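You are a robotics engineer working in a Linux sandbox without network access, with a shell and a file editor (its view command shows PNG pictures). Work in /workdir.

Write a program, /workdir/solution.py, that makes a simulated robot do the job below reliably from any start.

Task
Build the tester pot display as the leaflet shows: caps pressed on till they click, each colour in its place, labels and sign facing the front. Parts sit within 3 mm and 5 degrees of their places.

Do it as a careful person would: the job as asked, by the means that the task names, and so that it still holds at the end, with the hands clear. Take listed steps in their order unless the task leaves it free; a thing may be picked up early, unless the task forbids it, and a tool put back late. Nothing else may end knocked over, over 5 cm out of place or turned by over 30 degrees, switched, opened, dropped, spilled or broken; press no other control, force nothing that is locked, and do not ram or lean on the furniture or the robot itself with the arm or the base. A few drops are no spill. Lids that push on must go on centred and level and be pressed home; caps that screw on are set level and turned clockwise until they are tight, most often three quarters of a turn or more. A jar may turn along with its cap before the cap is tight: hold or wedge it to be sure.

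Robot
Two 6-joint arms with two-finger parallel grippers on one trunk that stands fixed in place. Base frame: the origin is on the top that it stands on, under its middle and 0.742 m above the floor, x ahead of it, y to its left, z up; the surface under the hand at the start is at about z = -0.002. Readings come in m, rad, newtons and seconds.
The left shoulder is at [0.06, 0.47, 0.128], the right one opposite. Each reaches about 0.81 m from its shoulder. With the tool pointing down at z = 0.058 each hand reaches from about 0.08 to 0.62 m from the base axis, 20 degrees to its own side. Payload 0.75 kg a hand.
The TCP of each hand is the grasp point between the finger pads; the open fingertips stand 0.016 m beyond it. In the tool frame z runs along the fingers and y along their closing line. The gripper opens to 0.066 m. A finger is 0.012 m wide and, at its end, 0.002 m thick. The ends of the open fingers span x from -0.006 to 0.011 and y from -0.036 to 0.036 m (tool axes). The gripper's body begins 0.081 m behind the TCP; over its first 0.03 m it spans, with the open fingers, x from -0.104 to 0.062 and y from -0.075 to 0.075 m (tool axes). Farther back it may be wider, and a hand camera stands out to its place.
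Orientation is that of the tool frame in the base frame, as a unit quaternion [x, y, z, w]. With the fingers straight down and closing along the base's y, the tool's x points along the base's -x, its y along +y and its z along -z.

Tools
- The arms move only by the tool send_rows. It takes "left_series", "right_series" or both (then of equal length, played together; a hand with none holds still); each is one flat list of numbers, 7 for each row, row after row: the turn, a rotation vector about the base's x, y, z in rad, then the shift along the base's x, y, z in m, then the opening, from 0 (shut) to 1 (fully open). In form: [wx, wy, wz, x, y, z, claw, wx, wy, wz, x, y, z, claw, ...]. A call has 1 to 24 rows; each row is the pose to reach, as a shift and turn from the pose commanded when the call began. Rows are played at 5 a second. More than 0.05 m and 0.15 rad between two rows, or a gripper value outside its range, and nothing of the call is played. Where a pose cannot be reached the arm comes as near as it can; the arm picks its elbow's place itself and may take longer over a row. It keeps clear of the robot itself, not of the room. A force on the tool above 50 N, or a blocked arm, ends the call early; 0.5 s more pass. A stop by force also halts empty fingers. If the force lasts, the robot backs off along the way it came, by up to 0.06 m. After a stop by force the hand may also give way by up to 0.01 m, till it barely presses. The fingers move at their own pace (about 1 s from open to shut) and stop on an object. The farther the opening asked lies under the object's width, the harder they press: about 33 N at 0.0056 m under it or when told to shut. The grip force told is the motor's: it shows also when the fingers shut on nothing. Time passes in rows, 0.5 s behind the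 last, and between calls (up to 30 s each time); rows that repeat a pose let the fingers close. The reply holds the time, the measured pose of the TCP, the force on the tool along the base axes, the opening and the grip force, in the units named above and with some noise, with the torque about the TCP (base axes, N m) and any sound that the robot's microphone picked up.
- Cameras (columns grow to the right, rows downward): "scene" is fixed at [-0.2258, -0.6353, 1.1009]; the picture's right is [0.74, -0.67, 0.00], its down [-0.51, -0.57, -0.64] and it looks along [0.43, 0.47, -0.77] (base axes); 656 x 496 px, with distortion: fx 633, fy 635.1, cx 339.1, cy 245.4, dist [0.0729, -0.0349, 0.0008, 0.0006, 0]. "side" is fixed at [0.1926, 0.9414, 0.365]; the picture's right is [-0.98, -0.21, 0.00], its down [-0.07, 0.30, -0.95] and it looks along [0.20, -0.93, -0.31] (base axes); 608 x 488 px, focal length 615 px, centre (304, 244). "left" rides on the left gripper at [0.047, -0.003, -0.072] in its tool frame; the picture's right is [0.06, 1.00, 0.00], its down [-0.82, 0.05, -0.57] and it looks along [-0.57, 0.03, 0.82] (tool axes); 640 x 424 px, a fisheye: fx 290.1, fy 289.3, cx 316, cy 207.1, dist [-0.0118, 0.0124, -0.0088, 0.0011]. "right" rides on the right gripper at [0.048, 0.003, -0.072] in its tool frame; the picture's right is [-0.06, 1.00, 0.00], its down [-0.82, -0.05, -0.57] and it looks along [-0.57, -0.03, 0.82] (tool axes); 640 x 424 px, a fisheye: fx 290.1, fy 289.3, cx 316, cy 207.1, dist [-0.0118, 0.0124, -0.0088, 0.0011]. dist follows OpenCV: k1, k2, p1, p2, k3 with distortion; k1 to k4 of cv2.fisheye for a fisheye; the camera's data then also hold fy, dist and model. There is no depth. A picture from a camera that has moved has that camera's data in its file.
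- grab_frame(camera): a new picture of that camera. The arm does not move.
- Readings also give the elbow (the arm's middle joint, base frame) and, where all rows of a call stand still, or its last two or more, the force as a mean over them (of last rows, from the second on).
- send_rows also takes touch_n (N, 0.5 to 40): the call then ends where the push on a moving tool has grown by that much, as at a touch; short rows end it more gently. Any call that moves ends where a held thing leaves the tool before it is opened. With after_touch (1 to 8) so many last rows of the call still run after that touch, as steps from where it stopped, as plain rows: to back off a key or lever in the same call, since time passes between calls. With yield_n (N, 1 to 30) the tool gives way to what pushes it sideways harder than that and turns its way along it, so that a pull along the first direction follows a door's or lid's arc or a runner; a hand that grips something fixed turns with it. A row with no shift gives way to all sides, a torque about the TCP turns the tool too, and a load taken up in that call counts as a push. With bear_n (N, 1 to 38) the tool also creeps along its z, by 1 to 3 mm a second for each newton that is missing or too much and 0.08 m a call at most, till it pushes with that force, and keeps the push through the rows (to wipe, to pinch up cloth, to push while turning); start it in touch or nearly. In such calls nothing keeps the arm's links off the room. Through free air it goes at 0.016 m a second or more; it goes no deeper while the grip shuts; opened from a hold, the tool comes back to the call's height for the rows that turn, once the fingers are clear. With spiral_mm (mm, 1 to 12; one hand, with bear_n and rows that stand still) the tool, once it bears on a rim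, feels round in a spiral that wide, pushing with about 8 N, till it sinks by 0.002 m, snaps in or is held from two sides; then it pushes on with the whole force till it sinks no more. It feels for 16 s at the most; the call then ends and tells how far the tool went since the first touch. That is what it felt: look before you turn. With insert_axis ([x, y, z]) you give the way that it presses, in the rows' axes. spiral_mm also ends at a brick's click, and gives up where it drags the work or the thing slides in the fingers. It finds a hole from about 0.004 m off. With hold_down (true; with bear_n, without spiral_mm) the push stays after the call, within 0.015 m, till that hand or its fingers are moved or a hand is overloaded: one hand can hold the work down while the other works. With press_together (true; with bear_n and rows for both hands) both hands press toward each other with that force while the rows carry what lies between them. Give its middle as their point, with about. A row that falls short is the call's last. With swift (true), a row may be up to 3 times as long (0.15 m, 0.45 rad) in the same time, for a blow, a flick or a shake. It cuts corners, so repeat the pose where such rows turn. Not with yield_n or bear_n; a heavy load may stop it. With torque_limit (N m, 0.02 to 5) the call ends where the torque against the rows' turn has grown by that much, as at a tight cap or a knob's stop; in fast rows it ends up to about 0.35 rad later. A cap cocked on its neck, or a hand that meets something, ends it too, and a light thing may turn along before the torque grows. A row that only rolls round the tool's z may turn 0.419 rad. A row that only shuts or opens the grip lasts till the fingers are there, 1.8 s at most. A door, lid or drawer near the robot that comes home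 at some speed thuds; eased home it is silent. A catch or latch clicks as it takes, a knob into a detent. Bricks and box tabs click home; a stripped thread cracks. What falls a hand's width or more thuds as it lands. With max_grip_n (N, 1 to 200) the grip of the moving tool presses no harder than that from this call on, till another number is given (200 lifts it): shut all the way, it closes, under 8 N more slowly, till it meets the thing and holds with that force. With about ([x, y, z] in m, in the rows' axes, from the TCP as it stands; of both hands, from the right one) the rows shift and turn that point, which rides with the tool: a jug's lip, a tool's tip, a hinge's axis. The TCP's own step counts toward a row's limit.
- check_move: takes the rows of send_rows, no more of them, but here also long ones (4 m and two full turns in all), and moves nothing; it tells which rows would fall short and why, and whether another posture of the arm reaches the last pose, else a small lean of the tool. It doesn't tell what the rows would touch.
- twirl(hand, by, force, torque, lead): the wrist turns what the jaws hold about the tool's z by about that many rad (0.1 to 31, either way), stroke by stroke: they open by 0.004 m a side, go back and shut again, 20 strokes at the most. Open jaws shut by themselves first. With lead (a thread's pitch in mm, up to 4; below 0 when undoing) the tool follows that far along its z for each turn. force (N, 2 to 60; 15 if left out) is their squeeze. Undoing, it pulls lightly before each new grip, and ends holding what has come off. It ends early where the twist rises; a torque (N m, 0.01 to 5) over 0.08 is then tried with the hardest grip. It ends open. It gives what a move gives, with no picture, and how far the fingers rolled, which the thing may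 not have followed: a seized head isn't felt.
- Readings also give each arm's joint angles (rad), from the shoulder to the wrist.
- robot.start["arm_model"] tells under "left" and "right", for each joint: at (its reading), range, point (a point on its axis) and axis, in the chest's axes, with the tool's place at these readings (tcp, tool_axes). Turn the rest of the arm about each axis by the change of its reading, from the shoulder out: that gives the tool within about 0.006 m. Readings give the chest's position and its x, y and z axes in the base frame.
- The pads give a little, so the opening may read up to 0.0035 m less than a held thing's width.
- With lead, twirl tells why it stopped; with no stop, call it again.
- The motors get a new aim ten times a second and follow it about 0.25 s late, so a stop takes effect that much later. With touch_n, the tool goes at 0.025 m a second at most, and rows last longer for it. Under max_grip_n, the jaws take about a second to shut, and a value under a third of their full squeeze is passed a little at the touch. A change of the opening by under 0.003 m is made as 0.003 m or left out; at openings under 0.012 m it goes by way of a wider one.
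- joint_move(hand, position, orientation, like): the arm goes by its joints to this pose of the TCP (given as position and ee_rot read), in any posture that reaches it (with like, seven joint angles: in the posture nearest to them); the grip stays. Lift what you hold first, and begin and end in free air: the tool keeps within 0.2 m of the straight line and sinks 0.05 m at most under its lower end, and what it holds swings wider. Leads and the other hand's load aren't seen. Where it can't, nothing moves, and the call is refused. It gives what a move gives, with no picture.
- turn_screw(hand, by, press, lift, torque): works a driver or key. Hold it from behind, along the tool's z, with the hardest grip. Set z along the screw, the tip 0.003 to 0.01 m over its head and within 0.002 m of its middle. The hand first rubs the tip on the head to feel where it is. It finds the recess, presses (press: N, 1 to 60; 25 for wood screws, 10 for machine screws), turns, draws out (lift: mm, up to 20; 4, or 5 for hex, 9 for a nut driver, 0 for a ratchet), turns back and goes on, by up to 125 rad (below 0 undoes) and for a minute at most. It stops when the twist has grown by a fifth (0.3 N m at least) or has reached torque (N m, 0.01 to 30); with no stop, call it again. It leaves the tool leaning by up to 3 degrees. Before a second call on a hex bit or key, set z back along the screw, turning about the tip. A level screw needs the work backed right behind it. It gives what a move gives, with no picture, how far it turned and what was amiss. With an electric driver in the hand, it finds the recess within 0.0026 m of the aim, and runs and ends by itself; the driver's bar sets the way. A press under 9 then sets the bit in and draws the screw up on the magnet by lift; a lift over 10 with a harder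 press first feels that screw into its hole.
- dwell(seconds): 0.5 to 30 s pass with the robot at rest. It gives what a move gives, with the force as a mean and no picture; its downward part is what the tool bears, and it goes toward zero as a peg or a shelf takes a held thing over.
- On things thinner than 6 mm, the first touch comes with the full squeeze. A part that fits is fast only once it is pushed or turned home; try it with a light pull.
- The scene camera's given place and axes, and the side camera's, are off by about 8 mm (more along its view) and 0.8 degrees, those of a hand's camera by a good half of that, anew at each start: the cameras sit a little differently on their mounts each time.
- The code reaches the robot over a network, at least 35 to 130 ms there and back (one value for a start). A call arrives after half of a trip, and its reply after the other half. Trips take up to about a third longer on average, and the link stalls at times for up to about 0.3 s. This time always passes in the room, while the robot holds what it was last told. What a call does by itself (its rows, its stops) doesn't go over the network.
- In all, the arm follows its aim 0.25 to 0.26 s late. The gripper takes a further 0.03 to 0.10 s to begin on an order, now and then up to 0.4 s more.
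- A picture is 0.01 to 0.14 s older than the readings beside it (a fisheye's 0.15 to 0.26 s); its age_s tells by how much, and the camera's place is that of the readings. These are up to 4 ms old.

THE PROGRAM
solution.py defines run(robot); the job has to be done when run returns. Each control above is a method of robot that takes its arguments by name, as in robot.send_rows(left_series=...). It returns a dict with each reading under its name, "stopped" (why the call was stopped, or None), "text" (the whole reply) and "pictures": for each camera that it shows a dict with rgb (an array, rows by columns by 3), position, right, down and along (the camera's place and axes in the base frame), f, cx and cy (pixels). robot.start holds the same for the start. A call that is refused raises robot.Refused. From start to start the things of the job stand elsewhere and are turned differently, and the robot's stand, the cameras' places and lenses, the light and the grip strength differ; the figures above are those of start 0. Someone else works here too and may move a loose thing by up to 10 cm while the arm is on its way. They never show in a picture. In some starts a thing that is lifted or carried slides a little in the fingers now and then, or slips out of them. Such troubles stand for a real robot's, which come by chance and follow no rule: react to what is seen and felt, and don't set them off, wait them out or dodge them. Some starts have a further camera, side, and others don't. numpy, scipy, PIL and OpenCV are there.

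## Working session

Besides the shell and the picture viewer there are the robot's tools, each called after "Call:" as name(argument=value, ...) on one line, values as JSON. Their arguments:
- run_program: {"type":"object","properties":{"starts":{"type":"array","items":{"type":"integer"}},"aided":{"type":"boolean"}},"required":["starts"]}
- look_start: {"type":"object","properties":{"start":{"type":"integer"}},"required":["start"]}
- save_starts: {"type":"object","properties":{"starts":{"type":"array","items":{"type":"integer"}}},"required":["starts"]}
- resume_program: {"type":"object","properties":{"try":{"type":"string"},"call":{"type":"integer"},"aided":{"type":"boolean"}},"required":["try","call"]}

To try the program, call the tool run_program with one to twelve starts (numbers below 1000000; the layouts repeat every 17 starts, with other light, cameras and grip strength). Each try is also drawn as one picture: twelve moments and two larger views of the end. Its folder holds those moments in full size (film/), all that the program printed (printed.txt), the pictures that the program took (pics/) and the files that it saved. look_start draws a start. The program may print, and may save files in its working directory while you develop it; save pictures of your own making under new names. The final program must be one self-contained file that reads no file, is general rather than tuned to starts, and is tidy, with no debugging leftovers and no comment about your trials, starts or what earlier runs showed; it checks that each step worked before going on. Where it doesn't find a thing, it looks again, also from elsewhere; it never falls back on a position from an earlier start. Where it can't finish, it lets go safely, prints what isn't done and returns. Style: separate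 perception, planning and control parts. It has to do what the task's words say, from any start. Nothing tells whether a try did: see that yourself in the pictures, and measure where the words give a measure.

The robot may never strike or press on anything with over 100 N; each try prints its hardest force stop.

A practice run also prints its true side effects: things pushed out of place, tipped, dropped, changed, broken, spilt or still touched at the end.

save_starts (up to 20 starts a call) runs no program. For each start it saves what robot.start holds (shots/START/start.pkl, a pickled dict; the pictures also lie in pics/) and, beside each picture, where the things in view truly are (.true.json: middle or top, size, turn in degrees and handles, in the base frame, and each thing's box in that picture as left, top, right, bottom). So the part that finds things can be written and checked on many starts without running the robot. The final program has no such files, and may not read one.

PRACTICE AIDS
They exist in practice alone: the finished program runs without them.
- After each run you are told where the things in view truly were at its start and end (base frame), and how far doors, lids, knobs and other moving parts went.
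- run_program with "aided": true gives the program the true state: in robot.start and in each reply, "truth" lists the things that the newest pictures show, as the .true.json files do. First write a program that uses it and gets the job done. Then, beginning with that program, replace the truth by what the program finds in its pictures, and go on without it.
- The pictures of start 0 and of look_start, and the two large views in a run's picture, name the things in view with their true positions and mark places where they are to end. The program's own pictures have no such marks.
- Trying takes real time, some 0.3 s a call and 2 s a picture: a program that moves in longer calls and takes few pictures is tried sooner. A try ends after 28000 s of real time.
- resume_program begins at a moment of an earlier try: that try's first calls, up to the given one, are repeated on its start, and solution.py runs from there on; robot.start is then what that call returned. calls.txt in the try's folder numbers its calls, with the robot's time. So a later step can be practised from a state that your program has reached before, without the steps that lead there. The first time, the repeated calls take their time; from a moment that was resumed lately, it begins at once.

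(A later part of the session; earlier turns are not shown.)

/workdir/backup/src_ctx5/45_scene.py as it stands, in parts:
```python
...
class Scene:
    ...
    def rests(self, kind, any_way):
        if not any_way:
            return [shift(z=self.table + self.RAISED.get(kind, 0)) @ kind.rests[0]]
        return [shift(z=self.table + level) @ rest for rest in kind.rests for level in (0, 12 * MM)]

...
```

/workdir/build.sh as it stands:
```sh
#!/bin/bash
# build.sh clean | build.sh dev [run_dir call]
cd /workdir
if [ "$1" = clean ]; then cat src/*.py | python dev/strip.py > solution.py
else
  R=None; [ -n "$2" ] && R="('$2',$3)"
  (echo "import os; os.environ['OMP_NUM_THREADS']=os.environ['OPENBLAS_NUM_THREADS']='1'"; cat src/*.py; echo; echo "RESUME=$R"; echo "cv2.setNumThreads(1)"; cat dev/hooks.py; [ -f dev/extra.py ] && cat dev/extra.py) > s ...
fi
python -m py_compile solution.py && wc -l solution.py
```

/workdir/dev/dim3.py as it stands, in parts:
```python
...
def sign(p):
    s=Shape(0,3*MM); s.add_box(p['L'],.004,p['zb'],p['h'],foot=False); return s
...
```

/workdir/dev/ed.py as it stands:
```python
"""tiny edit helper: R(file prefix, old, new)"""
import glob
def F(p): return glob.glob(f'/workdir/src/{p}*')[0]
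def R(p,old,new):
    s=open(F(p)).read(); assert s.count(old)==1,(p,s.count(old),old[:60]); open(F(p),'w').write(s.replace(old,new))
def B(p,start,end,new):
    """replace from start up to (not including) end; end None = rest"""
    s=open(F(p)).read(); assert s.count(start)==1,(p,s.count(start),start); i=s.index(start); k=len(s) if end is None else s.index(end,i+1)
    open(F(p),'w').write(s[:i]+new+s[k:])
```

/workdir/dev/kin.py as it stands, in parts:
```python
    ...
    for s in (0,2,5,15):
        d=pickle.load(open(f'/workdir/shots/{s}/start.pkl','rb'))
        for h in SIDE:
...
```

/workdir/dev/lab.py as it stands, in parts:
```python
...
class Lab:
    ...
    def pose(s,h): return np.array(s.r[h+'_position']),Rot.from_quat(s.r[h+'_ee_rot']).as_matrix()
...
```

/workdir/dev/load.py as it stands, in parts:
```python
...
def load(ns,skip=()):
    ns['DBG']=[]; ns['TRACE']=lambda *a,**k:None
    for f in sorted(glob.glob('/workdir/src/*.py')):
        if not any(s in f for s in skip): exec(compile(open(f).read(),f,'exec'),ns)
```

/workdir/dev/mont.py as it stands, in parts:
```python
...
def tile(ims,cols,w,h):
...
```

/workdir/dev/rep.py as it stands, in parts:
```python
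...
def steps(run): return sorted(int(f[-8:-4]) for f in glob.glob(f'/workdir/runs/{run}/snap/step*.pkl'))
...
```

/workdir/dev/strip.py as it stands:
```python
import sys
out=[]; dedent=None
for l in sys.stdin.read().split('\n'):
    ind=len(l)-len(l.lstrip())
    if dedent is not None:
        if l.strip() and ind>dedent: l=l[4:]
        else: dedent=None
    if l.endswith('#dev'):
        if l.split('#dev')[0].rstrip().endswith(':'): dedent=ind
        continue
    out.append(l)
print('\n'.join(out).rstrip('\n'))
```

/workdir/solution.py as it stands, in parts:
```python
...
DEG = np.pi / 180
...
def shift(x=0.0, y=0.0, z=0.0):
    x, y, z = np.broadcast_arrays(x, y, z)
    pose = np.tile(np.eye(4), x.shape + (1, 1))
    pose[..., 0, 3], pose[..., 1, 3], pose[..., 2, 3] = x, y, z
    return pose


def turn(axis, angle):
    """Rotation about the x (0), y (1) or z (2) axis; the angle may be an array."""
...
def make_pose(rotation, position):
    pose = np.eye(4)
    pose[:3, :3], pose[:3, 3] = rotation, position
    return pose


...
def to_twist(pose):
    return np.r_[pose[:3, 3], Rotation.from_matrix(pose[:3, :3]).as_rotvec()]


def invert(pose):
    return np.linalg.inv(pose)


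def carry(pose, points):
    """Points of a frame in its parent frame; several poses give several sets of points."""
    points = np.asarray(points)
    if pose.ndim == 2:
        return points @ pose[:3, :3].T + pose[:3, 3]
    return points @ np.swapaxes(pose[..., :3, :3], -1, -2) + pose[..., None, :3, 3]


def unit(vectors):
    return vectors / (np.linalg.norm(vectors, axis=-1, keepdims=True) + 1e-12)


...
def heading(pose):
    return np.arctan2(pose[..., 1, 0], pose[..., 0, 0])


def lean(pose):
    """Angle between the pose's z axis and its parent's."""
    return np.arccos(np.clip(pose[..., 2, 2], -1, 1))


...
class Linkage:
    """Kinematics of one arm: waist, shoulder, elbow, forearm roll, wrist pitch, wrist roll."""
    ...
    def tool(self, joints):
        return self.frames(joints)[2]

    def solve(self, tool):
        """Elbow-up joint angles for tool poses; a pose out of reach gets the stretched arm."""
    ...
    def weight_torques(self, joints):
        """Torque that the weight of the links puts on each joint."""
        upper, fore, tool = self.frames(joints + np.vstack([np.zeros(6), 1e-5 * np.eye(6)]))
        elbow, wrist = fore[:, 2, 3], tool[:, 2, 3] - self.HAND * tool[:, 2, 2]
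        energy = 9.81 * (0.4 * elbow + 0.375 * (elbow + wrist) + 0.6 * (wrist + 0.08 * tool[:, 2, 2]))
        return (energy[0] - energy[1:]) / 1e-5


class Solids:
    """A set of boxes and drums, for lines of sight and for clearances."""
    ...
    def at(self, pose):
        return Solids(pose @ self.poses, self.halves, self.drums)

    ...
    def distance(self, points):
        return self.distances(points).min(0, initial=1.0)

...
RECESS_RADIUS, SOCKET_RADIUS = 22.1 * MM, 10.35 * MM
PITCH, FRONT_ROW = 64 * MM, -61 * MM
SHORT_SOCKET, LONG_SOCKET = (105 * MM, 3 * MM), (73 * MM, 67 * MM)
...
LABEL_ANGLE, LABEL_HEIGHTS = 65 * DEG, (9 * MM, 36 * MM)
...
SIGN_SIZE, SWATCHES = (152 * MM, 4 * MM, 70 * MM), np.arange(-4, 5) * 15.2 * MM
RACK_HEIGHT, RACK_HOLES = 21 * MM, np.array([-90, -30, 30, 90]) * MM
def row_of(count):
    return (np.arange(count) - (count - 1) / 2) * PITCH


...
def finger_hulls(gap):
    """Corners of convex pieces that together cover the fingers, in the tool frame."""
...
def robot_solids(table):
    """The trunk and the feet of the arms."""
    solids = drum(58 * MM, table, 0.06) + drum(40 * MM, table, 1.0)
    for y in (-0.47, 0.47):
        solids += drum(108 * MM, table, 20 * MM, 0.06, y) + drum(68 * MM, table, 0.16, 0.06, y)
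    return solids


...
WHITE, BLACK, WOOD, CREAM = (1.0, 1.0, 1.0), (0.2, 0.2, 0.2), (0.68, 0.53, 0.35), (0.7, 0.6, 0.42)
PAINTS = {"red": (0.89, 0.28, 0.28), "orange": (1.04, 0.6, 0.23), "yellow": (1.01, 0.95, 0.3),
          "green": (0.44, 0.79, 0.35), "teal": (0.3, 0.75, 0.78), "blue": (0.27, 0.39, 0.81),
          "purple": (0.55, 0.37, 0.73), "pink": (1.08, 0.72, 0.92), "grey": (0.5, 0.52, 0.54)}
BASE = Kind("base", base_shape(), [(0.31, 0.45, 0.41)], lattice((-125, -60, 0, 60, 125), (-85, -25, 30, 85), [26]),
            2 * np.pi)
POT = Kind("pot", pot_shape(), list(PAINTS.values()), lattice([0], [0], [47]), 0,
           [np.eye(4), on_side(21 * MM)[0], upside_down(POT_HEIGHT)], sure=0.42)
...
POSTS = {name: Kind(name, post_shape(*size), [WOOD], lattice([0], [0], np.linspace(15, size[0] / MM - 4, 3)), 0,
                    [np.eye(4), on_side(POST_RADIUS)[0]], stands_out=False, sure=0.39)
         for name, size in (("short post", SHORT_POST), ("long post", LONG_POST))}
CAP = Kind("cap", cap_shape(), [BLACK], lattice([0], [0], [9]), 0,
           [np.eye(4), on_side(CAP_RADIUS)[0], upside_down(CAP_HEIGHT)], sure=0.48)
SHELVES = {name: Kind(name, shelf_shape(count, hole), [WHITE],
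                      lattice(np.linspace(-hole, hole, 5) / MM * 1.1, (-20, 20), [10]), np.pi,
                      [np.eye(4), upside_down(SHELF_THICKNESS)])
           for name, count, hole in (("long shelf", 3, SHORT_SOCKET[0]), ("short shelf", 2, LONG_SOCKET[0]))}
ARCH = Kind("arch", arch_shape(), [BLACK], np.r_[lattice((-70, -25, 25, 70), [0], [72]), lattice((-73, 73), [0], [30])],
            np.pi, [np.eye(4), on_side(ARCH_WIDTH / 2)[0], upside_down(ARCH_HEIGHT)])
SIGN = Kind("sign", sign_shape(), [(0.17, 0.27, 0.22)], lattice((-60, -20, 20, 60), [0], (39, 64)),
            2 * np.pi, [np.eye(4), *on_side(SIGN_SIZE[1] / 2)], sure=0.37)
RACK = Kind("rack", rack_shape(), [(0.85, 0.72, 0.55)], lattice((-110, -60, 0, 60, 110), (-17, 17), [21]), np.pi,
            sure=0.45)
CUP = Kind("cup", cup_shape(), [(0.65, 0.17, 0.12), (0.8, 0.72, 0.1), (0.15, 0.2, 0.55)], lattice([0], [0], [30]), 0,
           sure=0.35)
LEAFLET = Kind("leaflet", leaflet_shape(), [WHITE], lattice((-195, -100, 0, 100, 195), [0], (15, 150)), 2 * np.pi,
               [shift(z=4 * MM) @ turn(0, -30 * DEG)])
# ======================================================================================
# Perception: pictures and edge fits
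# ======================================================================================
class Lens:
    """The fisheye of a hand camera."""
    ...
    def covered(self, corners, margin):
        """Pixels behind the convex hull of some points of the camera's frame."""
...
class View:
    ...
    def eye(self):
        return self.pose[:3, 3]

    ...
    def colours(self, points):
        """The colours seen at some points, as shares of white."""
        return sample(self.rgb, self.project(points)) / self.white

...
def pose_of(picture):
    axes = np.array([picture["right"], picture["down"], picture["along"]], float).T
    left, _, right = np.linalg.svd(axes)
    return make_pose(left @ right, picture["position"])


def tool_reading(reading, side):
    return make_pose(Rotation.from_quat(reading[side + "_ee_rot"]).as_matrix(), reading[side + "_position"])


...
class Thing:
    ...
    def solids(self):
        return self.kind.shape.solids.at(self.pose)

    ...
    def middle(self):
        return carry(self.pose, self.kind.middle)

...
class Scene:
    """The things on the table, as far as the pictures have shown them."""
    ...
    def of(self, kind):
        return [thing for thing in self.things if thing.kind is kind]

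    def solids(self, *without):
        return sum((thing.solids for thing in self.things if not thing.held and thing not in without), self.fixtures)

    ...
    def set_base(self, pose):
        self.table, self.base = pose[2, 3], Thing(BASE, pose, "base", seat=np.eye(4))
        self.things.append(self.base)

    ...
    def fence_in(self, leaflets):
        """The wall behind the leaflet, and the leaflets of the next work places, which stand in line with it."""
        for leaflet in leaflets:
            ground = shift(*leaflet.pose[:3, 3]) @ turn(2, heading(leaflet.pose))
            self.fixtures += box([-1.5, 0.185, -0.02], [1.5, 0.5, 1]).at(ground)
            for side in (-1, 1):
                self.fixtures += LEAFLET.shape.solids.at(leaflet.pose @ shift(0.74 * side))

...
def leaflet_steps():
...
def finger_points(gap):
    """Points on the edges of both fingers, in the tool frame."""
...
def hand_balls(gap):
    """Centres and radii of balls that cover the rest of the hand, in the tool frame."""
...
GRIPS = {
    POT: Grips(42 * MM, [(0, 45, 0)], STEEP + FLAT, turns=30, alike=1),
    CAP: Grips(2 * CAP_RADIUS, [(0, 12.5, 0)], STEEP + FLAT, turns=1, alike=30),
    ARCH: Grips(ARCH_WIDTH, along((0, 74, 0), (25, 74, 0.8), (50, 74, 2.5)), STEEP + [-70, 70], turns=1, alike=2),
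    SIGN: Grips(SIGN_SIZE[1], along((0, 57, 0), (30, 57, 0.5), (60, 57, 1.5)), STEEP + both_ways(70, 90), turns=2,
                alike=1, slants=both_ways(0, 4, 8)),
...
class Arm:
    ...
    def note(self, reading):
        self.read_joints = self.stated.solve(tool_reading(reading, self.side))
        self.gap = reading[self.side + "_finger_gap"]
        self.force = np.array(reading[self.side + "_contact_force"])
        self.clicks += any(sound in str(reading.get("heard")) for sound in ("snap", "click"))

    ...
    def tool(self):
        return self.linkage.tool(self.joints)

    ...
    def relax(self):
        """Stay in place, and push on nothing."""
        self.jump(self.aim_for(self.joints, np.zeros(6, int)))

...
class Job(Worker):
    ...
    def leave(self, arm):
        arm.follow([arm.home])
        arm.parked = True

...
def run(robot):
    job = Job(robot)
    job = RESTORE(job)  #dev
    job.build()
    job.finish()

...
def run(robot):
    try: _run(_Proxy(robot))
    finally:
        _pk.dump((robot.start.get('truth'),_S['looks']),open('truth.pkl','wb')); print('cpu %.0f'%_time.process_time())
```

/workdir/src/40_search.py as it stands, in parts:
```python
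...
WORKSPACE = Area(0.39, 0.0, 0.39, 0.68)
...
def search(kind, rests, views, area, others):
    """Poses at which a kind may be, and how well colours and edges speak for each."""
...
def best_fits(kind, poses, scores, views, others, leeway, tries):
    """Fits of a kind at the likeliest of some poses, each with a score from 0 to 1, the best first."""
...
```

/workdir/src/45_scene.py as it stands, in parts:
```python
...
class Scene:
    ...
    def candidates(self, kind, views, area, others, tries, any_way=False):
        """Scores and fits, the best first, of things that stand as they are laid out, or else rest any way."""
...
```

Call:
run_program(starts=[0,2,3,4,6,8], aided=true)

```text
start 0: the program crashed; ended at 254 s after 167 calls; force stops 0; side effects: none; picture: runs/031_start0/film.png
truly, at the start (base frame, m): display base middle [0.322, 0.086, 0.011], turned -98.0 degrees; short post middle [0.143, -0.366, 0.036], turned 31.0 degrees; short post middle [0.473, -0.057, 0.036], turned 98.0 degrees; long post middle [0.355, -0.324, 0.069], turned -112.0 degrees; long post middle [0.411, -0.346, 0.069], turned -112.0 degrees; long shelf middle [0.324, -0.128, 0.003], turned 170.0 degrees; short shelf middle [0.303, -0.21, 0.003], turned -8.0 degrees; sign arch middle [0.545, 0.35, 0.046], turned -100.0 degrees; header sign middle [0.621, -0.274, 0.038], turned -107.0 degrees; red tester pot middle [0.41, 0.379, 0.024], turned 64.0 degrees; orange tester pot middle [0.49, 0.446, 0.024], turned -126.0 degrees; yellow tester pot middle [0.177, 0.186, 0.024], turned -88.0 degrees; green tester pot middle [0.407, 0.455, 0.024], turned -134.0 degrees; teal tester pot middle [0.293, 0.471, 0.024], turned -67.0 degrees; blue tester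 pot middle [0.518, 0.142, 0.024], turned -165.0 degrees; purple tester pot middle [0.226, 0.288, 0.024], turned -66.0 degrees
truly, at the end (base frame, m): display base middle [0.322, 0.086, 0.011], turned -98.0 degrees; short post middle [0.143, -0.366, 0.036], turned 31.0 degrees; short post middle [0.473, -0.057, 0.036], turned 98.0 degrees; long post middle [0.355, -0.324, 0.069], turned -112.0 degrees; long post middle [0.411, -0.346, 0.069], turned -112.0 degrees; long shelf middle [0.324, -0.128, 0.003], turned 170.0 degrees; short shelf middle [0.303, -0.21, 0.003], turned -8.0 degrees; sign arch middle [0.545, 0.35, 0.046], turned -100.0 degrees; header sign middle [0.621, -0.274, 0.038], turned -107.0 degrees; red tester pot middle [0.41, 0.379, 0.024], turned 64.0 degrees; orange tester pot middle [0.49, 0.446, 0.024], turned -126.0 degrees; yellow tester pot middle [0.177, 0.186, 0.024], turned -88.0 degrees; green tester pot middle [0.407, 0.455, 0.024], turned -134.0 degrees; teal tester pot middle [0.293, 0.471, 0.024], turned -67.0 degrees; blue tester pot middle [0.518, 0.142, 0.024], turned -165.0 degrees; purple tester pot middle [0.226, 0.288, 0.024], turned -66.0 degrees
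cpu 19
Traceback (most recent call last):
  File "solution.py", line 2550, in run
    try: _run(_Proxy(robot))
         ~~~~^^^^^^^^^^^^^^^
  File "solution.py", line 2484, in run
    job.build()
    ~~~~~~~~~^^
  File "solution.py", line 2461, in build
    task[0](*task[1:])
    ~~~~~~~^^^^^^^^^^^
  File "solution.py", line 2274, in survey
    self.scene.take_stock(views)
    ~~~~~~~~~~~~~~~~~~~~~^^^^^^^
  File "solution.py", line 1240, in take_stock
    self.find_rack(views)
    ~~~~~~~~~~~~~~^^^^^^^
  File "solution.py", line 1281, in find_rack
    poses, scores = search(post, self.rests(post, False), views, WORKSPACE, others)
                                 ^^^^^^^^^^
AttributeError: 'Scene' object has no attribute 'rests'

start 2: the program crashed; ended at 254 s after 167 calls; force stops 0; side effects: none; picture: runs/031_start2/film.png
truly, at the start (base frame, m): display base middle [0.372, -0.075, 0.009], turned -12.0 degrees; short post middle [0.185, -0.197, 0.035], turned -171.0 degrees; short post middle [0.494, -0.577, 0.035], turned 160.0 degrees; long post middle [0.326, -0.478, 0.067], turned -89.0 degrees; long post middle [0.386, -0.478, 0.067], turned -89.0 degrees; long shelf middle [0.376, -0.238, 0.001], turned 171.0 degrees; short shelf middle [0.272, -0.378, 0.001], turned -7.0 degrees; sign arch middle [0.5, 0.155, 0.044], turned -97.0 degrees; header sign middle [0.536, -0.446, 0.036], turned -63.0 degrees; red tester pot middle [0.351, 0.178, 0.022], turned -94.0 degrees; orange tester pot middle [0.446, 0.269, 0.022], turned -121.0 degrees; yellow tester pot middle [0.174, 0.02, 0.022], turned -85.0 degrees; green tester pot middle [0.362, 0.277, 0.022], turned -93.0 degrees; teal tester pot middle [0.192, 0.321, 0.022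], turned 143.0 degrees; blue tester pot middle [0.422, 0.12, 0.022], turned -104.0 degrees; purple tester pot middle [0.267, 0.205, 0.022], turned 47.0 degrees
truly, at the end (base frame, m): display base middle [0.372, -0.075, 0.009], turned -12.0 degrees; short post middle [0.185, -0.197, 0.035], turned -171.0 degrees; short post middle [0.494, -0.577, 0.035], turned 160.0 degrees; long post middle [0.326, -0.478, 0.067], turned -89.0 degrees; long post middle [0.386, -0.478, 0.067], turned -89.0 degrees; long shelf middle [0.376, -0.238, 0.001], turned 171.0 degrees; short shelf middle [0.272, -0.378, 0.001], turned -7.0 degrees; sign arch middle [0.5, 0.155, 0.044], turned -97.0 degrees; header sign middle [0.536, -0.446, 0.036], turned -63.0 degrees; red tester pot middle [0.351, 0.178, 0.022], turned -94.0 degrees; orange tester pot middle [0.446, 0.269, 0.022], turned -121.0 degrees; yellow tester pot middle [0.174, 0.02, 0.022], turned -85.0 degrees; green tester pot middle [0.362, 0.277, 0.022], turned -93.0 degrees; teal tester pot middle [0.192, 0.321, 0.022], turned 143.0 degrees; blue tester pot middle [0.422, 0.12, 0.022], turned -104.0 degrees; purple tester pot middle [0.267, 0.205, 0.022], turned 47.0 degrees
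cpu 20
Traceback (most recent call last):
  File "solution.py", line 2550, in run
    try: _run(_Proxy(robot))
         ~~~~^^^^^^^^^^^^^^^
  File "solution.py", line 2484, in run
    job.build()
    ~~~~~~~~~^^
  File "solution.py", line 2461, in build
    task[0](*task[1:])
    ~~~~~~~^^^^^^^^^^^
  File "solution.py", line 2274, in survey
    self.scene.take_stock(views)
    ~~~~~~~~~~~~~~~~~~~~~^^^^^^^
  File "solution.py", line 1240, in take_stock
    self.find_rack(views)
    ~~~~~~~~~~~~~~^^^^^^^
  File "solution.py", line 1281, in find_rack
    poses, scores = search(post, self.rests(post, False), views, WORKSPACE, others)
                                 ^^^^^^^^^^
AttributeError: 'Scene' object has no attribute 'rests'

start 3: the program crashed; ended at 272 s after 167 calls; force stops 0; side effects: none; picture: runs/031_start3/film.png
truly, at the start (base frame, m): display base middle [0.314, -0.048, 0.004], turned -177.0 degrees; short post middle [0.346, -0.474, 0.03], turned 70.0 degrees; short post middle [0.498, -0.223, 0.03], turned 19.0 degrees; long post middle [0.402, -0.4, 0.062], turned -91.0 degrees; long post middle [0.462, -0.402, 0.062], turned -91.0 degrees; long shelf middle [0.335, -0.23, -0.004], turned 11.0 degrees; short shelf middle [0.334, -0.318, -0.004], turned 5.0 degrees; sign arch middle [0.478, 0.279, 0.039], turned -86.0 degrees; header sign middle [0.589, -0.336, 0.031], turned -99.0 degrees; red tester pot middle [0.321, 0.255, 0.017], turned -41.0 degrees; orange tester pot middle [0.396, 0.366, 0.017], turned -113.0 degrees; yellow tester pot middle [0.153, 0.096, 0.017], turned 119.0 degrees; green tester pot middle [0.304, 0.358, 0.017], turned -15.0 degrees; teal tester pot middle [0.175, 0.347, 0.017], turned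 -77.0 degrees; blue tester pot middle [0.464, 0.126, 0.017], turned 49.0 degrees; purple tester pot middle [0.189, 0.269, 0.017], turned -67.0 degrees
truly, at the end (base frame, m): display base middle [0.314, -0.048, 0.004], turned -177.0 degrees; short post middle [0.346, -0.474, 0.03], turned 70.0 degrees; short post middle [0.498, -0.223, 0.03], turned 19.0 degrees; long post middle [0.402, -0.4, 0.062], turned -91.0 degrees; long post middle [0.462, -0.402, 0.062], turned -91.0 degrees; long shelf middle [0.335, -0.23, -0.004], turned 11.0 degrees; short shelf middle [0.334, -0.318, -0.004], turned 5.0 degrees; sign arch middle [0.478, 0.279, 0.039], turned -86.0 degrees; header sign middle [0.589, -0.336, 0.031], turned -99.0 degrees; red tester pot middle [0.321, 0.255, 0.017], turned -41.0 degrees; orange tester pot middle [0.396, 0.366, 0.017], turned -113.0 degrees; yellow tester pot middle [0.153, 0.096, 0.017], turned 119.0 degrees; green tester pot middle [0.304, 0.358, 0.017], turned -15.0 degrees; teal tester pot middle [0.175, 0.347, 0.017], turned -77.0 degrees; blue tester pot middle [0.464, 0.126, 0.017], turned 49.0 degrees; purple tester pot middle [0.189, 0.269, 0.017], turned -67.0 degrees
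cpu 18
Traceback (most recent call last):
  File "solution.py", line 2550, in run
    try: _run(_Proxy(robot))
         ~~~~^^^^^^^^^^^^^^^
  File "solution.py", line 2484, in run
    job.build()
    ~~~~~~~~~^^
  File "solution.py", line 2461, in build
    task[0](*task[1:])
    ~~~~~~~^^^^^^^^^^^
  File "solution.py", line 2274, in survey
    self.scene.take_stock(views)
    ~~~~~~~~~~~~~~~~~~~~~^^^^^^^
  File "solution.py", line 1240, in take_stock
    self.find_rack(views)
    ~~~~~~~~~~~~~~^^^^^^^
  File "solution.py", line 1281, in find_rack
    poses, scores = search(post, self.rests(post, False), views, WORKSPACE, others)
                                 ^^^^^^^^^^
AttributeError: 'Scene' object has no attribute 'rests'

start 4: the program crashed; ended at 262 s after 163 calls; force stops 0; side effects: none; picture: runs/031_start4/film.png
truly, at the start (base frame, m): display base middle [0.391, -0.112, 0.009], turned -75.0 degrees; short post middle [0.568, -0.555, 0.035], turned 172.0 degrees; short post middle [0.119, -0.307, 0.035], turned 75.0 degrees; long post middle [0.507, -0.522, 0.067], turned -86.0 degrees; long post middle [0.566, -0.518, 0.067], turned -86.0 degrees; long shelf middle [0.147, -0.157, 0.001], turned -120.0 degrees; short shelf middle [0.403, -0.35, 0.001], turned 5.0 degrees; sign arch middle [0.471, 0.179, 0.044], turned -84.0 degrees; header sign middle [0.674, -0.42, 0.036], turned -101.0 degrees; red tester pot middle [0.325, 0.167, 0.022], turned -75.0 degrees; orange tester pot middle [0.391, 0.245, 0.022], turned -127.0 degrees; yellow tester pot middle [0.251, 0.076, 0.022], turned -15.0 degrees; green tester pot middle [0.316, 0.243, 0.022], turned -110.0 degrees; teal tester pot middle [0.236, 0.226, 0.022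], turned -47.0 degrees; blue tester pot middle [0.409, 0.085, 0.022], turned -117.0 degrees; purple tester pot middle [0.167, 0.097, 0.022], turned -38.0 degrees
truly, at the end (base frame, m): display base middle [0.391, -0.112, 0.009], turned -75.0 degrees; short post middle [0.568, -0.555, 0.035], turned 172.0 degrees; short post middle [0.119, -0.307, 0.035], turned 75.0 degrees; long post middle [0.507, -0.522, 0.067], turned -86.0 degrees; long post middle [0.566, -0.518, 0.067], turned -86.0 degrees; long shelf middle [0.147, -0.157, 0.001], turned -120.0 degrees; short shelf middle [0.403, -0.35, 0.001], turned 5.0 degrees; sign arch middle [0.471, 0.179, 0.044], turned -84.0 degrees; header sign middle [0.674, -0.42, 0.036], turned -101.0 degrees; red tester pot middle [0.325, 0.167, 0.022], turned -75.0 degrees; orange tester pot middle [0.391, 0.245, 0.022], turned -127.0 degrees; yellow tester pot middle [0.251, 0.076, 0.022], turned -15.0 degrees; green tester pot middle [0.316, 0.243, 0.022], turned -110.0 degrees; teal tester pot middle [0.236, 0.226, 0.022], turned -47.0 degrees; blue tester pot middle [0.409, 0.085, 0.022], turned -117.0 degrees; purple tester pot middle [0.167, 0.097, 0.022], turned -38.0 degrees
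cpu 19
Traceback (most recent call last):
  File "solution.py", line 2550, in run
    try: _run(_Proxy(robot))
         ~~~~^^^^^^^^^^^^^^^
  File "solution.py", line 2484, in run
    job.build()
    ~~~~~~~~~^^
  File "solution.py", line 2461, in build
    task[0](*task[1:])
    ~~~~~~~^^^^^^^^^^^
  File "solution.py", line 2274, in survey
    self.scene.take_stock(views)
    ~~~~~~~~~~~~~~~~~~~~~^^^^^^^
  File "solution.py", line 1240, in take_stock
    self.find_rack(views)
    ~~~~~~~~~~~~~~^^^^^^^
  File "solution.py", line 1281, in find_rack
    poses, scores = search(post, self.rests(post, False), views, WORKSPACE, others)
                                 ^^^^^^^^^^
AttributeError: 'Scene' object has no attribute 'rests'

start 6: the program crashed; ended at 253 s after 167 calls; force stops 0; side effects: none; picture: runs/031_start6/film.png
truly, at the start (base frame, m): display base middle [0.382, 0.033, 0.008], turned -99.0 degrees; short post middle [0.431, -0.269, 0.034], turned 87.0 degrees; short post middle [0.183, -0.196, 0.034], turned 30.0 degrees; long post middle [0.408, -0.346, 0.066], turned -84.0 degrees; long post middle [0.468, -0.341, 0.066], turned -84.0 degrees; long shelf middle [0.203, 0.046, 0.0], turned -99.0 degrees; short shelf middle [0.315, -0.22, 0.0], turned -24.0 degrees; sign arch middle [0.505, 0.361, 0.043], turned -92.0 degrees; header sign middle [0.576, -0.292, 0.035], turned -78.0 degrees; red tester pot middle [0.354, 0.356, 0.021], turned -73.0 degrees; orange tester pot middle [0.43, 0.455, 0.021], turned -123.0 degrees; yellow tester pot middle [0.265, 0.237, 0.021], turned -119.0 degrees; green tester pot middle [0.356, 0.451, 0.021], turned -116.0 degrees; teal tester pot middle [0.193, 0.361, 0.021], turned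 157.0 degrees; blue tester pot middle [0.428, 0.265, 0.021], turned -15.0 degrees; purple tester pot middle [0.18, 0.269, 0.021], turned -86.0 degrees
truly, at the end (base frame, m): display base middle [0.382, 0.033, 0.008], turned -99.0 degrees; short post middle [0.431, -0.269, 0.034], turned 87.0 degrees; short post middle [0.183, -0.196, 0.034], turned 30.0 degrees; long post middle [0.408, -0.346, 0.066], turned -84.0 degrees; long post middle [0.468, -0.341, 0.066], turned -84.0 degrees; long shelf middle [0.203, 0.046, 0.0], turned -99.0 degrees; short shelf middle [0.315, -0.22, 0.0], turned -24.0 degrees; sign arch middle [0.505, 0.361, 0.043], turned -92.0 degrees; header sign middle [0.576, -0.292, 0.035], turned -78.0 degrees; red tester pot middle [0.354, 0.356, 0.021], turned -73.0 degrees; orange tester pot middle [0.43, 0.455, 0.021], turned -123.0 degrees; yellow tester pot middle [0.265, 0.237, 0.021], turned -119.0 degrees; green tester pot middle [0.356, 0.451, 0.021], turned -116.0 degrees; teal tester pot middle [0.193, 0.361, 0.021], turned 157.0 degrees; blue tester pot middle [0.428, 0.265, 0.021], turned -15.0 degrees; purple tester pot middle [0.18, 0.269, 0.021], turned -86.0 degrees
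cpu 18
Traceback (most recent call last):
  File "solution.py", line 2550, in run
    try: _run(_Proxy(robot))
         ~~~~^^^^^^^^^^^^^^^
  File "solution.py", line 2484, in run
    job.build()
    ~~~~~~~~~^^
  File "solution.py", line 2461, in build
    task[0](*task[1:])
    ~~~~~~~^^^^^^^^^^^
  File "solution.py", line 2274, in survey
    self.scene.take_stock(views)
    ~~~~~~~~~~~~~~~~~~~~~^^^^^^^
  File "solution.py", line 1240, in take_stock
    self.find_rack(views)
    ~~~~~~~~~~~~~~^^^^^^^
  File "solution.py", line 1281, in find_rack
    poses, scores = search(post, self.rests(post, False), views, WORKSPACE, others)
                                 ^^^^^^^^^^
AttributeError: 'Scene' object has no attribute 'rests'

start 8: the program crashed; ended at 268 s after 167 calls; force stops 0; side effects: none; picture: runs/031_start8/film.png
truly, at the start (base frame, m): display base middle [0.327, 0.04, 0.013], turned 3.0 degrees; short post middle [0.149, -0.264, 0.039], turned -29.0 degrees; short post middle [0.466, -0.501, 0.039], turned -89.0 degrees; long post middle [0.359, -0.38, 0.071], turned -91.0 degrees; long post middle [0.419, -0.381, 0.071], turned -91.0 degrees; long shelf middle [0.278, -0.153, 0.005], turned 6.0 degrees; short shelf middle [0.273, -0.27, 0.005], turned -14.0 degrees; sign arch middle [0.524, 0.285, 0.048], turned -96.0 degrees; header sign middle [0.523, -0.388, 0.04], turned -96.0 degrees; red tester pot middle [0.349, 0.309, 0.026], turned 92.0 degrees; orange tester pot middle [0.463, 0.37, 0.026], turned -22.0 degrees; yellow tester pot middle [0.14, 0.172, 0.026], turned -58.0 degrees; green tester pot middle [0.381, 0.396, 0.026], turned -100.0 degrees; teal tester pot middle [0.196, 0.293, 0.026], turned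 -62.0 degrees; blue tester pot middle [0.454, 0.184, 0.026], turned -123.0 degrees; purple tester pot middle [0.278, 0.293, 0.026], turned -97.0 degrees
truly, at the end (base frame, m): display base middle [0.327, 0.04, 0.013], turned 3.0 degrees; short post middle [0.149, -0.264, 0.039], turned -29.0 degrees; short post middle [0.466, -0.501, 0.039], turned -89.0 degrees; long post middle [0.359, -0.38, 0.071], turned -91.0 degrees; long post middle [0.419, -0.381, 0.071], turned -91.0 degrees; long shelf middle [0.278, -0.153, 0.005], turned 6.0 degrees; short shelf middle [0.273, -0.27, 0.005], turned -14.0 degrees; sign arch middle [0.524, 0.285, 0.048], turned -96.0 degrees; header sign middle [0.523, -0.388, 0.04], turned -96.0 degrees; red tester pot middle [0.349, 0.309, 0.026], turned 92.0 degrees; orange tester pot middle [0.463, 0.37, 0.026], turned -22.0 degrees; yellow tester pot middle [0.14, 0.172, 0.026], turned -58.0 degrees; green tester pot middle [0.381, 0.396, 0.026], turned -100.0 degrees; teal tester pot middle [0.196, 0.293, 0.026], turned -62.0 degrees; blue tester pot middle [0.454, 0.184, 0.026], turned -123.0 degrees; purple tester pot middle [0.278, 0.293, 0.026], turned -97.0 degrees
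cpu 19
Traceback (most recent call last):
  File "solution.py", line 2550, in run
    try: _run(_Proxy(robot))
         ~~~~^^^^^^^^^^^^^^^
  File "solution.py", line 2484, in run
    job.build()
    ~~~~~~~~~^^
  File "solution.py", line 2461, in build
    task[0](*task[1:])
    ~~~~~~~^^^^^^^^^^^
  File "solution.py", line 2274, in survey
    self.scene.take_stock(views)
    ~~~~~~~~~~~~~~~~~~~~~^^^^^^^
  File "solution.py", line 1240, in take_stock
    self.find_rack(views)
    ~~~~~~~~~~~~~~^^^^^^^
  File "solution.py", line 1281, in find_rack
    poses, scores = search(post, self.rests(post, False), views, WORKSPACE, others)
                                 ^^^^^^^^^^
AttributeError: 'Scene' object has no attribute 'rests'
```

```bash
cd /workdir/dev && python - <<'E'
from ed import *
R('45','''        poses, scores = search(post, self.rests(post, False), views, WORKSPACE, others)
        feet = [fit.pose[:2, 3] for _, fit in best_fits(post, poses, scores, views, others, self.STANDING, 5)]
''','''        feet = [fit.pose[:2, 3] for _, fit in self.candidates(post, views, WORKSPACE, others, 5)]
''')
E
sed -n 1,22p ../src/20_solids.py; grep -n "^def box" -A12 ../src/20_solids.py; cat load.py; grep -n "def getscene" -A10 cal1.py; rm -rf ../runs/031*
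```

```text
class Solids:
    """A set of boxes and drums, for lines of sight and for clearances."""

    def __init__(self, poses=(), halves=(), drums=()):
        self.poses = np.array(poses, float).reshape(-1, 4, 4)
        self.halves = np.array(halves, float).reshape(-1, 3)
        self.drums = np.array(drums, bool).reshape(-1)

    def __add__(self, other):
        return Solids(np.r_[self.poses, other.poses], np.r_[self.halves, other.halves],
                      np.r_[self.drums, other.drums])

    def at(self, pose):
        return Solids(pose @ self.poses, self.halves, self.drums)

    def grown(self, margin):
        return Solids(self.poses, np.maximum(self.halves + margin, 0.2 * MM), self.drums)

    def __getitem__(self, chosen):
        return Solids(self.poses[chosen], self.halves[chosen], self.drums[chosen])
68:def box(low, high):
69-    low, high = np.array(low, float), np.array(high, float)
70-    return Solids(shift(*(low + high) / 2), (high - low) / 2, [False])
71-
72-
73-def drum(radius, bottom, top, x=0.0, y=0.0):
74-    return Solids(shift(x, y, (bottom + top) / 2), [radius, radius, (top - bottom) / 2], [True])
75-
76-
77-def rod(start, end, radius):
78-    axis = unit(end - start)
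79-    side = unit(np.cross(axis, [0.3, 0.5, 0.8]))
80-    pose = make_pose(np.c_[side, np.cross(axis, side), axis], (start + end) / 2)
"""exec the src parts into one namespace (as the built file would be)"""
import glob
def load(ns,skip=()):
    ns['DBG']=[]; ns['TRACE']=lambda *a,**k:None
    for f in sorted(glob.glob('/workdir/src/*.py')):
        if not any(s in f for s in skip): exec(compile(open(f).read(),f,'exec'),ns)
51:def getscene(s):
52-    c=pickle.load(open(f'/workdir/data/scene{s}.pkl','rb')); S=Scene(); K=allkinds(); S.table=c['table']
53-    S.things=[Thing(K[k],p,n,f) for k,p,n,f in c['things']]; S.base=S.things[0]; S.base.seat=np.eye(4)
54-    S.fixtures=Solids(**c['fix']); S.clutter=Solids(**c['clutter']); S.bare_spots=c['bare']; return S,c['err']
55-def full(s):
56-    S,err=getscene(s); D=pickle.load(open(f'/workdir/data/survey{s}.pkl','rb')); eyes={h:Eye(D['start'],h) for h in('left','right')}
57-    for h in eyes: eyes[h].errors=err[h]
58-    V=loadviews(D,eyes)
59-    for h,e in eyes.items(): e.balance([v for v in V if v.side==h and v.tag=='survey'])
60-    for v in V: eyes[v.side].place(v)
61-    return D,eyes,V,S,truthpose([t for t in D['start']['truth'] if t['name']=='display base'][0])
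```

```bash
cd /workdir/dev && cat > fake.py <<'E'
"""Offline stand-in: python fake.py LAYOUT [skip=N] [stop=N] [drop:name:rest] [move:name] [base:N] [slide:name] [spin:name]"""
import sys,os,json,pickle,time
os.environ['OMP_NUM_THREADS']=os.environ['OPENBLAS_NUM_THREADS']='1'
s=int(sys.argv[1]); OPT=dict(a.split('=') for a in sys.argv[2:] if '=' in a); TR=[a.replace('_',' ').split(':') for a in sys.argv[2:] if ':' in a]
d='/workdir/runs/fake%s'%OPT.get('tag',''); os.system(f'rm -rf {d}'); os.makedirs(d+'/pics'); os.chdir(d)
exec(compile(open('/workdir/solution.py').read(),'/workdir/solution.py','exec'))
K={k.name:k for k in [BASE,POT,CAP,ARCH,SIGN,RACK,CUP,LEAFLET,*POSTS.values(),*SHELVES.values()]}
rng=np.random.default_rng(int(OPT.get('seed',0)))
c=pickle.load(open(f'/workdir/data/scene{s}.pkl','rb')); TAB=c['table']; ST=pickle.load(open(f'/workdir/shots/{s}/start.pkl','rb'))
def flat(k,p): return p if k=='leaflet' else shift(*p[:2,3],TAB+Scene.RAISED.get(K[k],0))@turn(2,heading(p))
W=[Thing(K[k],flat(k,p),n) for k,p,n,f in c['things']]; base=W[0]; STEPS=leaflet_steps()
for t in pickle.load(open(f'/workdir/data/survey{s}.pkl','rb'))['start']['truth']:
    m=t.get('middle')
    if t['name']=='short post' and all(np.hypot(*(w.pose[:2,3]-m[:2]))>.02 for w in W): W.append(Thing(K['short post'],shift(*m[:2],TAB),'short post'))
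FIX=sum((Scene.STANDS[t.kind].at(t.pose) for t in W if t.kind in Scene.STANDS),Solids())
def paint(t,p):
    k=t.kind; col=np.tile(PAINTS.get(t.name,k.colours[0]),(len(p),1)); x,y,z=p.T; top=z>k.height-3e-4
    def hole(cx,cy,r,f): col[top&(np.hypot(x-cx,y-cy)<r)]*=f
    if k is POT: col[(np.abs(np.arctan2(x,-y))<LABEL_ANGLE)&(z>.009)&(z<.036)]=CREAM
    if k is BASE:
        for a in row_of(4): hole(a,FRONT_ROW,RECESS_RADIUS,.7)
        for (a,b),g in itertools.product((SHORT_SOCKET,LONG_SOCKET),(-1,1)): hole(a*g,b,SOCKET_RADIUS,.3)
    if 'shelf' in k.name:
        n=3 if 'long' in k.name else 2
        for a in row_of(n): hole(a,0,RECESS_RADIUS,.8)
        for g in(-1,1): col[np.hypot(x-g*(.105 if n==3 else .073),y)<.0055]*=.5
    if k is RACK:
        for a in RACK_HOLES: hole(a,0,.0116,.5)
    if k is ARCH: col[top&(np.abs(y)<.0026)&(np.abs(x)<.077)]*=.3
    if k is SIGN:
        for a,q in zip(SWATCHES,PAINTS.values()): col[(y<-.0019)&(np.abs(x-a)<.0068)&(z>.0175)&(z<.0345)]=q
    return col
def render(lens,C):
    R=(lens.rays@C[:3,:3].T.astype(np.float32)).reshape(-1,3); e=C[:3,3]
    D=np.where(R[:,2]<-1e-3,(TAB-e[2])/np.minimum(R[:,2],-1e-3),9.); im=np.where((D<2)[:,None],np.float32([.82,.62,.52]),np.float32([.6,.6,.5]))
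    for t in W+[None]:
        S=t.solids if t else FIX
        for P,h,dr in zip(S.poses,S.halves,S.drums):
            v=P[:3,3]-e; n=np.linalg.norm(v); r=np.linalg.norm(h)
            I=np.flatnonzero(R@np.float32(v/n)>np.sqrt(1-(r/n)**2)) if r<n else np.arange(len(R))
            o=-v@P[:3,:3]; u=R[I]@P[:3,:3]+1e-9; a,b=(-h-o)/u,(h-o)/u; lo,hi=np.minimum(a,b),np.maximum(a,b)
            if dr:
                A=(u[:,:2]**2).sum(1); Bq=u[:,:2]@o[:2]; q=Bq**2-A*(o[:2]@o[:2]-h[0]**2); q=np.sign(q)*np.sqrt(np.abs(q)); lo[:,0]=(-Bq-q)/A; hi[:,0]=(-Bq+q)/A; lo[:,1]=-9; hi[:,1]=9
            T=lo.max(1); ok=(T<hi.min(1))&(T>0)&(T<D[I]); I,T,u,ax=I[ok],T[ok],u[ok],lo[ok].argmax(1); p=o+T[:,None]*u
            N=np.eye(3)[ax]*np.sign(p)
            if dr: N[ax==0]=unit(p[ax==0]*[1,1,0])
            sh=.72+.28*(N@P[:3,:3].T)@[.25,.15,.95]; D[I]=T
            im[I]=sh[:,None]*(paint(t,carry(invert(t.pose)@P,p)) if t else [.85,.72,.45])
    im=cv2.GaussianBlur(im.reshape(lens.rays.shape)*215,(0,0),.8); return np.uint8(np.clip(im,0,255))
class Robot:
    class Refused(Exception): pass
    def __init__(r):
        r.t=0; r.n=0; r.A={}; r.masks={}; r.worst=0
        for h in('left','right'):
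            L=Linkage(h); q=L.solve(tool_reading(ST,h)); r.A[h]=dict(L=L,q=q,aim=q.copy(),gap=.066,held=None,lens=Lens(ST['pictures'][h]),M=invert(tool_reading(ST,h))@pose_of(ST['pictures'][h]))
        r.start=dict(r.read(),pictures=ST['pictures'])
    def read(r,stopped=None,heard=None):
        o=dict(clock=r.t,stopped=stopped,text='heard: snap' if heard else '',heard=heard); r.n+=1
        for h,a in r.A.items():
            T=a['L'].tool(a['q']); o.update({h+'_position':T[:3,3].round(4),h+'_ee_rot':Rotation.from_matrix(T[:3,:3]).as_quat().round(3),h+'_finger_gap':a['gap'],h+'_contact_force':[0,0,0]})
        return o
    def trouble(r,what,name):
        t=next((t for t in TR if t[0]==what and t[1]==name),None)
        if t: TR.remove(t); print('   !!',t)
        return t
    def free(r,t,pose,c,rad):
        O=sum((w.solids for w in W if w is not t and not (t is base and w.seat is not None)),FIX+robot_solids(TAB))
        for i in range(3000):
            p=shift(*(c+rad*(1+i/1500)*unit(rng.normal(size=2))*rng.uniform(.3,1)-carry(pose,t.kind.middle)[:2]))@pose
            if O.distance(carry(p,t.kind.skin)).min()>.006: return p
        return t.pose
    def go(r,h,aim):
        a=r.A[h]; L=a['L']; g=L.weight_torques(aim); mid=np.array([0,4+3.6*g[1],1.7*g[2],17*g[3],1+5*g[4],0])/1e3; half=np.array([2.8,10+1.6*abs(g[1]),2.3*abs(g[2]),1.9,3.3,2.8])/1e3
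        a['aim']=aim; a['q']=np.clip(a['q'],aim+mid-half,aim+mid+half)+rng.normal(0,3e-4,6); T=L.tool(a['q']); t=a['held']; r.t+=.2
        if t: t.pose=T@a['rel']
        for w in W:
            if np.linalg.norm(w.middle-T[:3,3])<.35 and not w.held:
                cs,rs=hand_balls(a['gap']); dd=min(w.solids.distance(carry(T,finger_points(a['gap']))).min(),(w.solids.distance(carry(T,cs))-rs).min())
                if dd<-.002 and not(w.kind is CAP and a['gap']<.001): print('   !! HIT',r.n,h,w.name,round(dd*1e3,1))
                if np.linalg.norm(w.middle-T[:3,3])<.09 and r.trouble('move',w.name): w.pose=r.free(w,w.pose@turn(2,rng.normal(0,.4)),w.middle[:2],.1)
        if t and np.linalg.norm(T[:3,3]-a['at'])>.1:
            if r.trouble('slide',t.name): a['rel']=shift(.002,0,.003)@turn(1,.1)@a['rel']
            if r.trouble('spin',t.name): a['rel']=a['rel']@turn(2,.15)
            if r.trouble('base',t.name):
                base.pose=r.free(base,base.pose@turn(2,rng.normal(0,.15)),base.middle[:2],.08)
                for w in W:
                    if w.seat is not None: w.pose=base.pose@w.seat
            if k:=r.trouble('drop',t.name):
                t.pose=r.free(t,shift(z=TAB)@turn(2,rng.uniform(0,7))@t.kind.rests[int(k[2])],T[:2,3],.06); t.held=False; a['held']=None; a['gap']=0.; return 'the held thing left the tool'
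    def grip(r,h,g):
        a=r.A[h]; T=a['L'].tool(a['q']); t=a['held']
        if t and g>a['gap']+.002:
            a['held']=None; a['gap']=g
            if all(b['held'] is not t for b in r.A.values()):
                t.held=False; st=min((x for x in STEPS if x.kind is t.kind),key=lambda x:np.linalg.norm((base.pose@x.seat-t.pose)[:3,3])); e=invert(base.pose@st.seat)@t.pose
                if np.linalg.norm(e[:3,3])<.004: t.seat=st.seat@turn(2,heading(e) if t.kind.period==0 else np.round(heading(e)/np.pi)*np.pi); t.pose=base.pose@t.seat
                else:
                    print('   released',t.name,'at',t.pose[:3,3]*1e3,'lean %.0f'%(lean(t.pose)/DEG))
                    if t.upright: t.pose=shift(*t.pose[:2,3],TAB)@turn(2,heading(t.pose))
        elif not t:
            for w in W:
                if w.kind in GRIPS and g<a['gap']:
                    ys=np.arange(-33,33.1,.25)*1e-3; ins=w.solids.distance(carry(T,np.c_[0*ys+.003,ys,0*ys+.011]))<=0
                    if ins.any() and np.ptp(ys[ins])>g and np.ptp(ys[ins])<a['gap']+.001:
                        a.update(held=w,gap=np.ptp(ys[ins])-.001,rel=shift(y=-ys[ins].mean())@invert(T)@w.pose,at=T[:3,3]); w.held=True; w.seat=None; return
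            a['gap']=g
    def send_rows(r,**k):
        h='left' if 'left_series' in k else 'right'; rows=np.reshape(k[h+'_series'],(-1,7)); a=r.A[h]; O=a['L'].tool(a['aim']); last=O
        assert 1<=len(rows)<=24 and np.isfinite(rows).all()
        for w in rows:
            T=make_pose(Rotation.from_rotvec(w[:3]).as_matrix()@O[:3,:3],O[:3,3]+w[3:6]); e=to_twist(invert(last)@T); last=T
            assert np.linalg.norm(e[:3])<=.05 and np.linalg.norm(e[3:])<=.15 and 0<=w[6]<=1,e
            st=r.go(h,a['L'].solve(T))
            if st: a['aim']=a['q']; return r.read(st)
            r.grip(h,w[6]*.066)
        r.t+=.6; return r.read()
    def joint_move(r,hand,position,orientation,like):
        a=r.A[hand]; st=r.go(hand,a['L'].solve(make_pose(Rotation.from_quat(orientation).as_matrix(),position))); r.t+=.6; heard=None
        for w in W:
            if w.kind is CAP and a['gap']<.001 and w.checked and w.solids.distance(carry(a['L'].tool(a['q']),finger_points(0))).min()<-.003: heard='snap'; w.checked=False
        return r.read(st,heard)
    def dwell(r,seconds): r.t+=seconds; return r.read()
    def grab_frame(r,camera):
        a=r.A[camera]; C=a['L'].tool(a['q'])@a['M']; im=render(a['lens'],C); key=camera,round(a['gap'],4); r.n+=1
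        if key not in r.masks: r.masks[key]=np.any([a['lens'].covered(carry(invert(a['M']),x),0) for x in finger_hulls(a['gap'])],0)
        im[r.masks[key]]=30
        if r.n<170: im[:14,280:360]=215
        P=dict({k:v for k,v in ST['pictures'][camera].items() if k in('f','fy','cx','cy','dist')},position=C[:3,3].tolist(),right=C[:3,0].tolist(),down=C[:3,1].tolist(),along=C[:3,2].tolist())
        json.dump(P,open('pics/%03d_%s.json'%(r.n,camera),'w'),default=list); cv2.imwrite('pics/%03d_%s.png'%(r.n,camera),im[...,::-1])
        return dict(pictures={camera:dict(P,rgb=im)},text='')
_survey=Job.survey
def survey(j):
    if 'skip' not in OPT: return _survey(j)
    for a in j.arms.values(): a.relax(); j.leave(a); a.eye.white[:]=215
    sc=j.scene; sc.set_base(base.pose.copy()); sc.fixtures+=FIX; sc.clutter=Solids(**c['clutter']); sc.bare_spots=c['bare']
    for w in W[1:]: sc.things.append(Thing(w.kind,w.pose.copy(),w.name,w.kind is POT))
    sc.fence_in(sc.of(LEAFLET))
    for st in j.steps[:int(OPT['skip'])]:
        i=next(i for i,w in enumerate(W) if w.name==st.name and w.seat is None)
        for t in(W[i],sc.things[i]): t.seat=st.seat; t.pose=base.pose@st.seat
        j.placed[st]=sc.things[i]
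    j.steps=j.steps[:int(OPT.get('stop',99))]; j.reviewed='stop' in OPT
Job.survey=survey
R=Robot(); run(R)
print('t %.0f calls %d seated %d/19'%(R.t,R.n,sum(w.seat is not None for w in W)),'labels',np.round([heading(w.seat)/DEG for w in W if w.kind is POT and w.seat is not None],1),'held',[a['held'].name for a in R.A.values() if a['held']])
E
cd .. && ./build.sh dev && time python dev/fake.py 0 2>&1 | tail -20
```

```text
2551 solution.py
Traceback (most recent call last):
  File "/workdir/dev/fake.py", line 14, in <module>
    if t['name']=='short post' and all(np.hypot(*(w.pose[:2,3]-m[:2]))>.02 for w in W): W.append(Thing(K['short post'],shift(*m[:2],TAB),'short post'))
                                   ~~~^^^^^^^^^^^^^^^^^^^^^^^^^^^^^^^^^^^^^^^^^^^^^^^^
  File "/workdir/dev/fake.py", line 14, in <genexpr>
    if t['name']=='short post' and all(np.hypot(*(w.pose[:2,3]-m[:2]))>.02 for w in W): W.append(Thing(K['short post'],shift(*m[:2],TAB),'short post'))
                                                               ~^^^^
TypeError: 'NoneType' object is not subscriptable
real	0m0.771s
user	0m0.547s
sys	0m0.129s
```

```bash
cd /workdir && python -c "
import pickle; print(pickle.load(open('data/survey0.pkl','rb'))['start']['truth'][1])"; sed -i "s/m=t.get('middle')/m=next(v for v in t.values() if isinstance(v,list) and len(v)==3)/" dev/fake.py; time python dev/fake.py 0 2>&1 | tail -12
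```

```text
{'name': 'short post', 'centre': [0.143, -0.366, 0.036], 'size': [0.02, 0.02, 0.077], 'yaw': 31.0, 'tilt': 0, 'foot_top_z': [-0.002, 0.075]}
The display is built.
cpu 68
t 1053 calls 937 seated 19/19 labels [ 1.0 -0.3 -0.2  0.0 -0.0 -0.5  2.0  0.3 -0.1] held []
real	1m12.182s
user	1m6.630s
sys	0m1.048s
```

```bash
cd /workdir && cat > dev/ft.sh <<'E'
#!/bin/bash
# ft.sh "args1" "args2" ... : run fake.py, two at a time
i=0; for a in "$@"; do i=$((i+1)); echo "$a tag=$i"; done | xargs -P2 -I{} bash -c 'o=$(python /workdir/dev/fake.py {} 2>&1 | grep -v "^cpu" | uniq -w 10 | tail -${N:-8} | cut -c1-200); echo "== {}"; echo "$o"'
E
chmod +x dev/ft.sh; time dev/ft.sh "0 skip=0 stop=2 drop:red:1 move:orange" "1 skip=0 stop=2 base:orange spin:red" "2 skip=4 stop=9 drop:short_post:1 drop:cap:1 drop:long_shelf:0" "8 skip=18" "3 skip=17 stop=18" "5 skip=12 stop=15 drop:long_post:1 move:short_shelf"
```

```text
== 1 skip=0 stop=2 base:orange spin:red tag=2
   !! ['spin', 'red']
   !! ['base', 'orange']
Setback: the base is not where it was.
The display is built.
t 237 calls 183 seated 2/19 labels [-0.1 -0.3] held []
== 0 skip=0 stop=2 drop:red:1 move:orange tag=1
   !! ['drop', 'red', '1']
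Setback: the left arm was stopped: the held thing left the tool.
   released red at [  0.2 120.1  -3.1] lean 0
   !! ['move', 'orange']
Setback: the orange is not where it was.
The display is built.
t 251 calls 209 seated 2/19 labels [ 0.3 -2.0] held []
== 8 skip=18 tag=4
The display is built.
t 114 calls 88 seated 19/19 labels [0.0 0.0 0.0 0.0 0.0 0.0 0.0 0.0 0.0] held []
== 3 skip=17 stop=18 tag=5
The display is built.
t 84 calls 67 seated 18/19 labels [0.0 0.0 0.0 0.0 0.0 0.0 0.0 0.0 0.0] held []
== 2 skip=4 stop=9 drop:short_post:1 drop:cap:1 drop:long_shelf:0 tag=3
Setback: the right arm was stopped: the held thing left the tool.
   !! ['drop', 'long shelf', '0']
Setback: the right arm was stopped: the held thing left the tool.
   !! ['drop', 'cap', '1']
Setback: the right arm was stopped: the held thing left the tool.
Setback: no way was found to take the cap to its place.
Not done: cap, cap.
t 297 calls 257 seated 7/19 labels [0.0 0.0 0.0 0.0] held []
== 5 skip=12 stop=15 drop:long_post:1 move:short_shelf tag=6
   !! ['drop', 'long post', '1']
Setback: the right arm was stopped: the held thing left the tool.
Setback: no way was found to take the long post to its place.
Not done: long post, long post, short shelf.
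t 77 calls 63 seated 12/19 labels [0.0 0.0 0.0 0.0 0.0 0.0 0.0] held []
real	0m42.835s
user	1m16.555s
sys	0m2.525s
```

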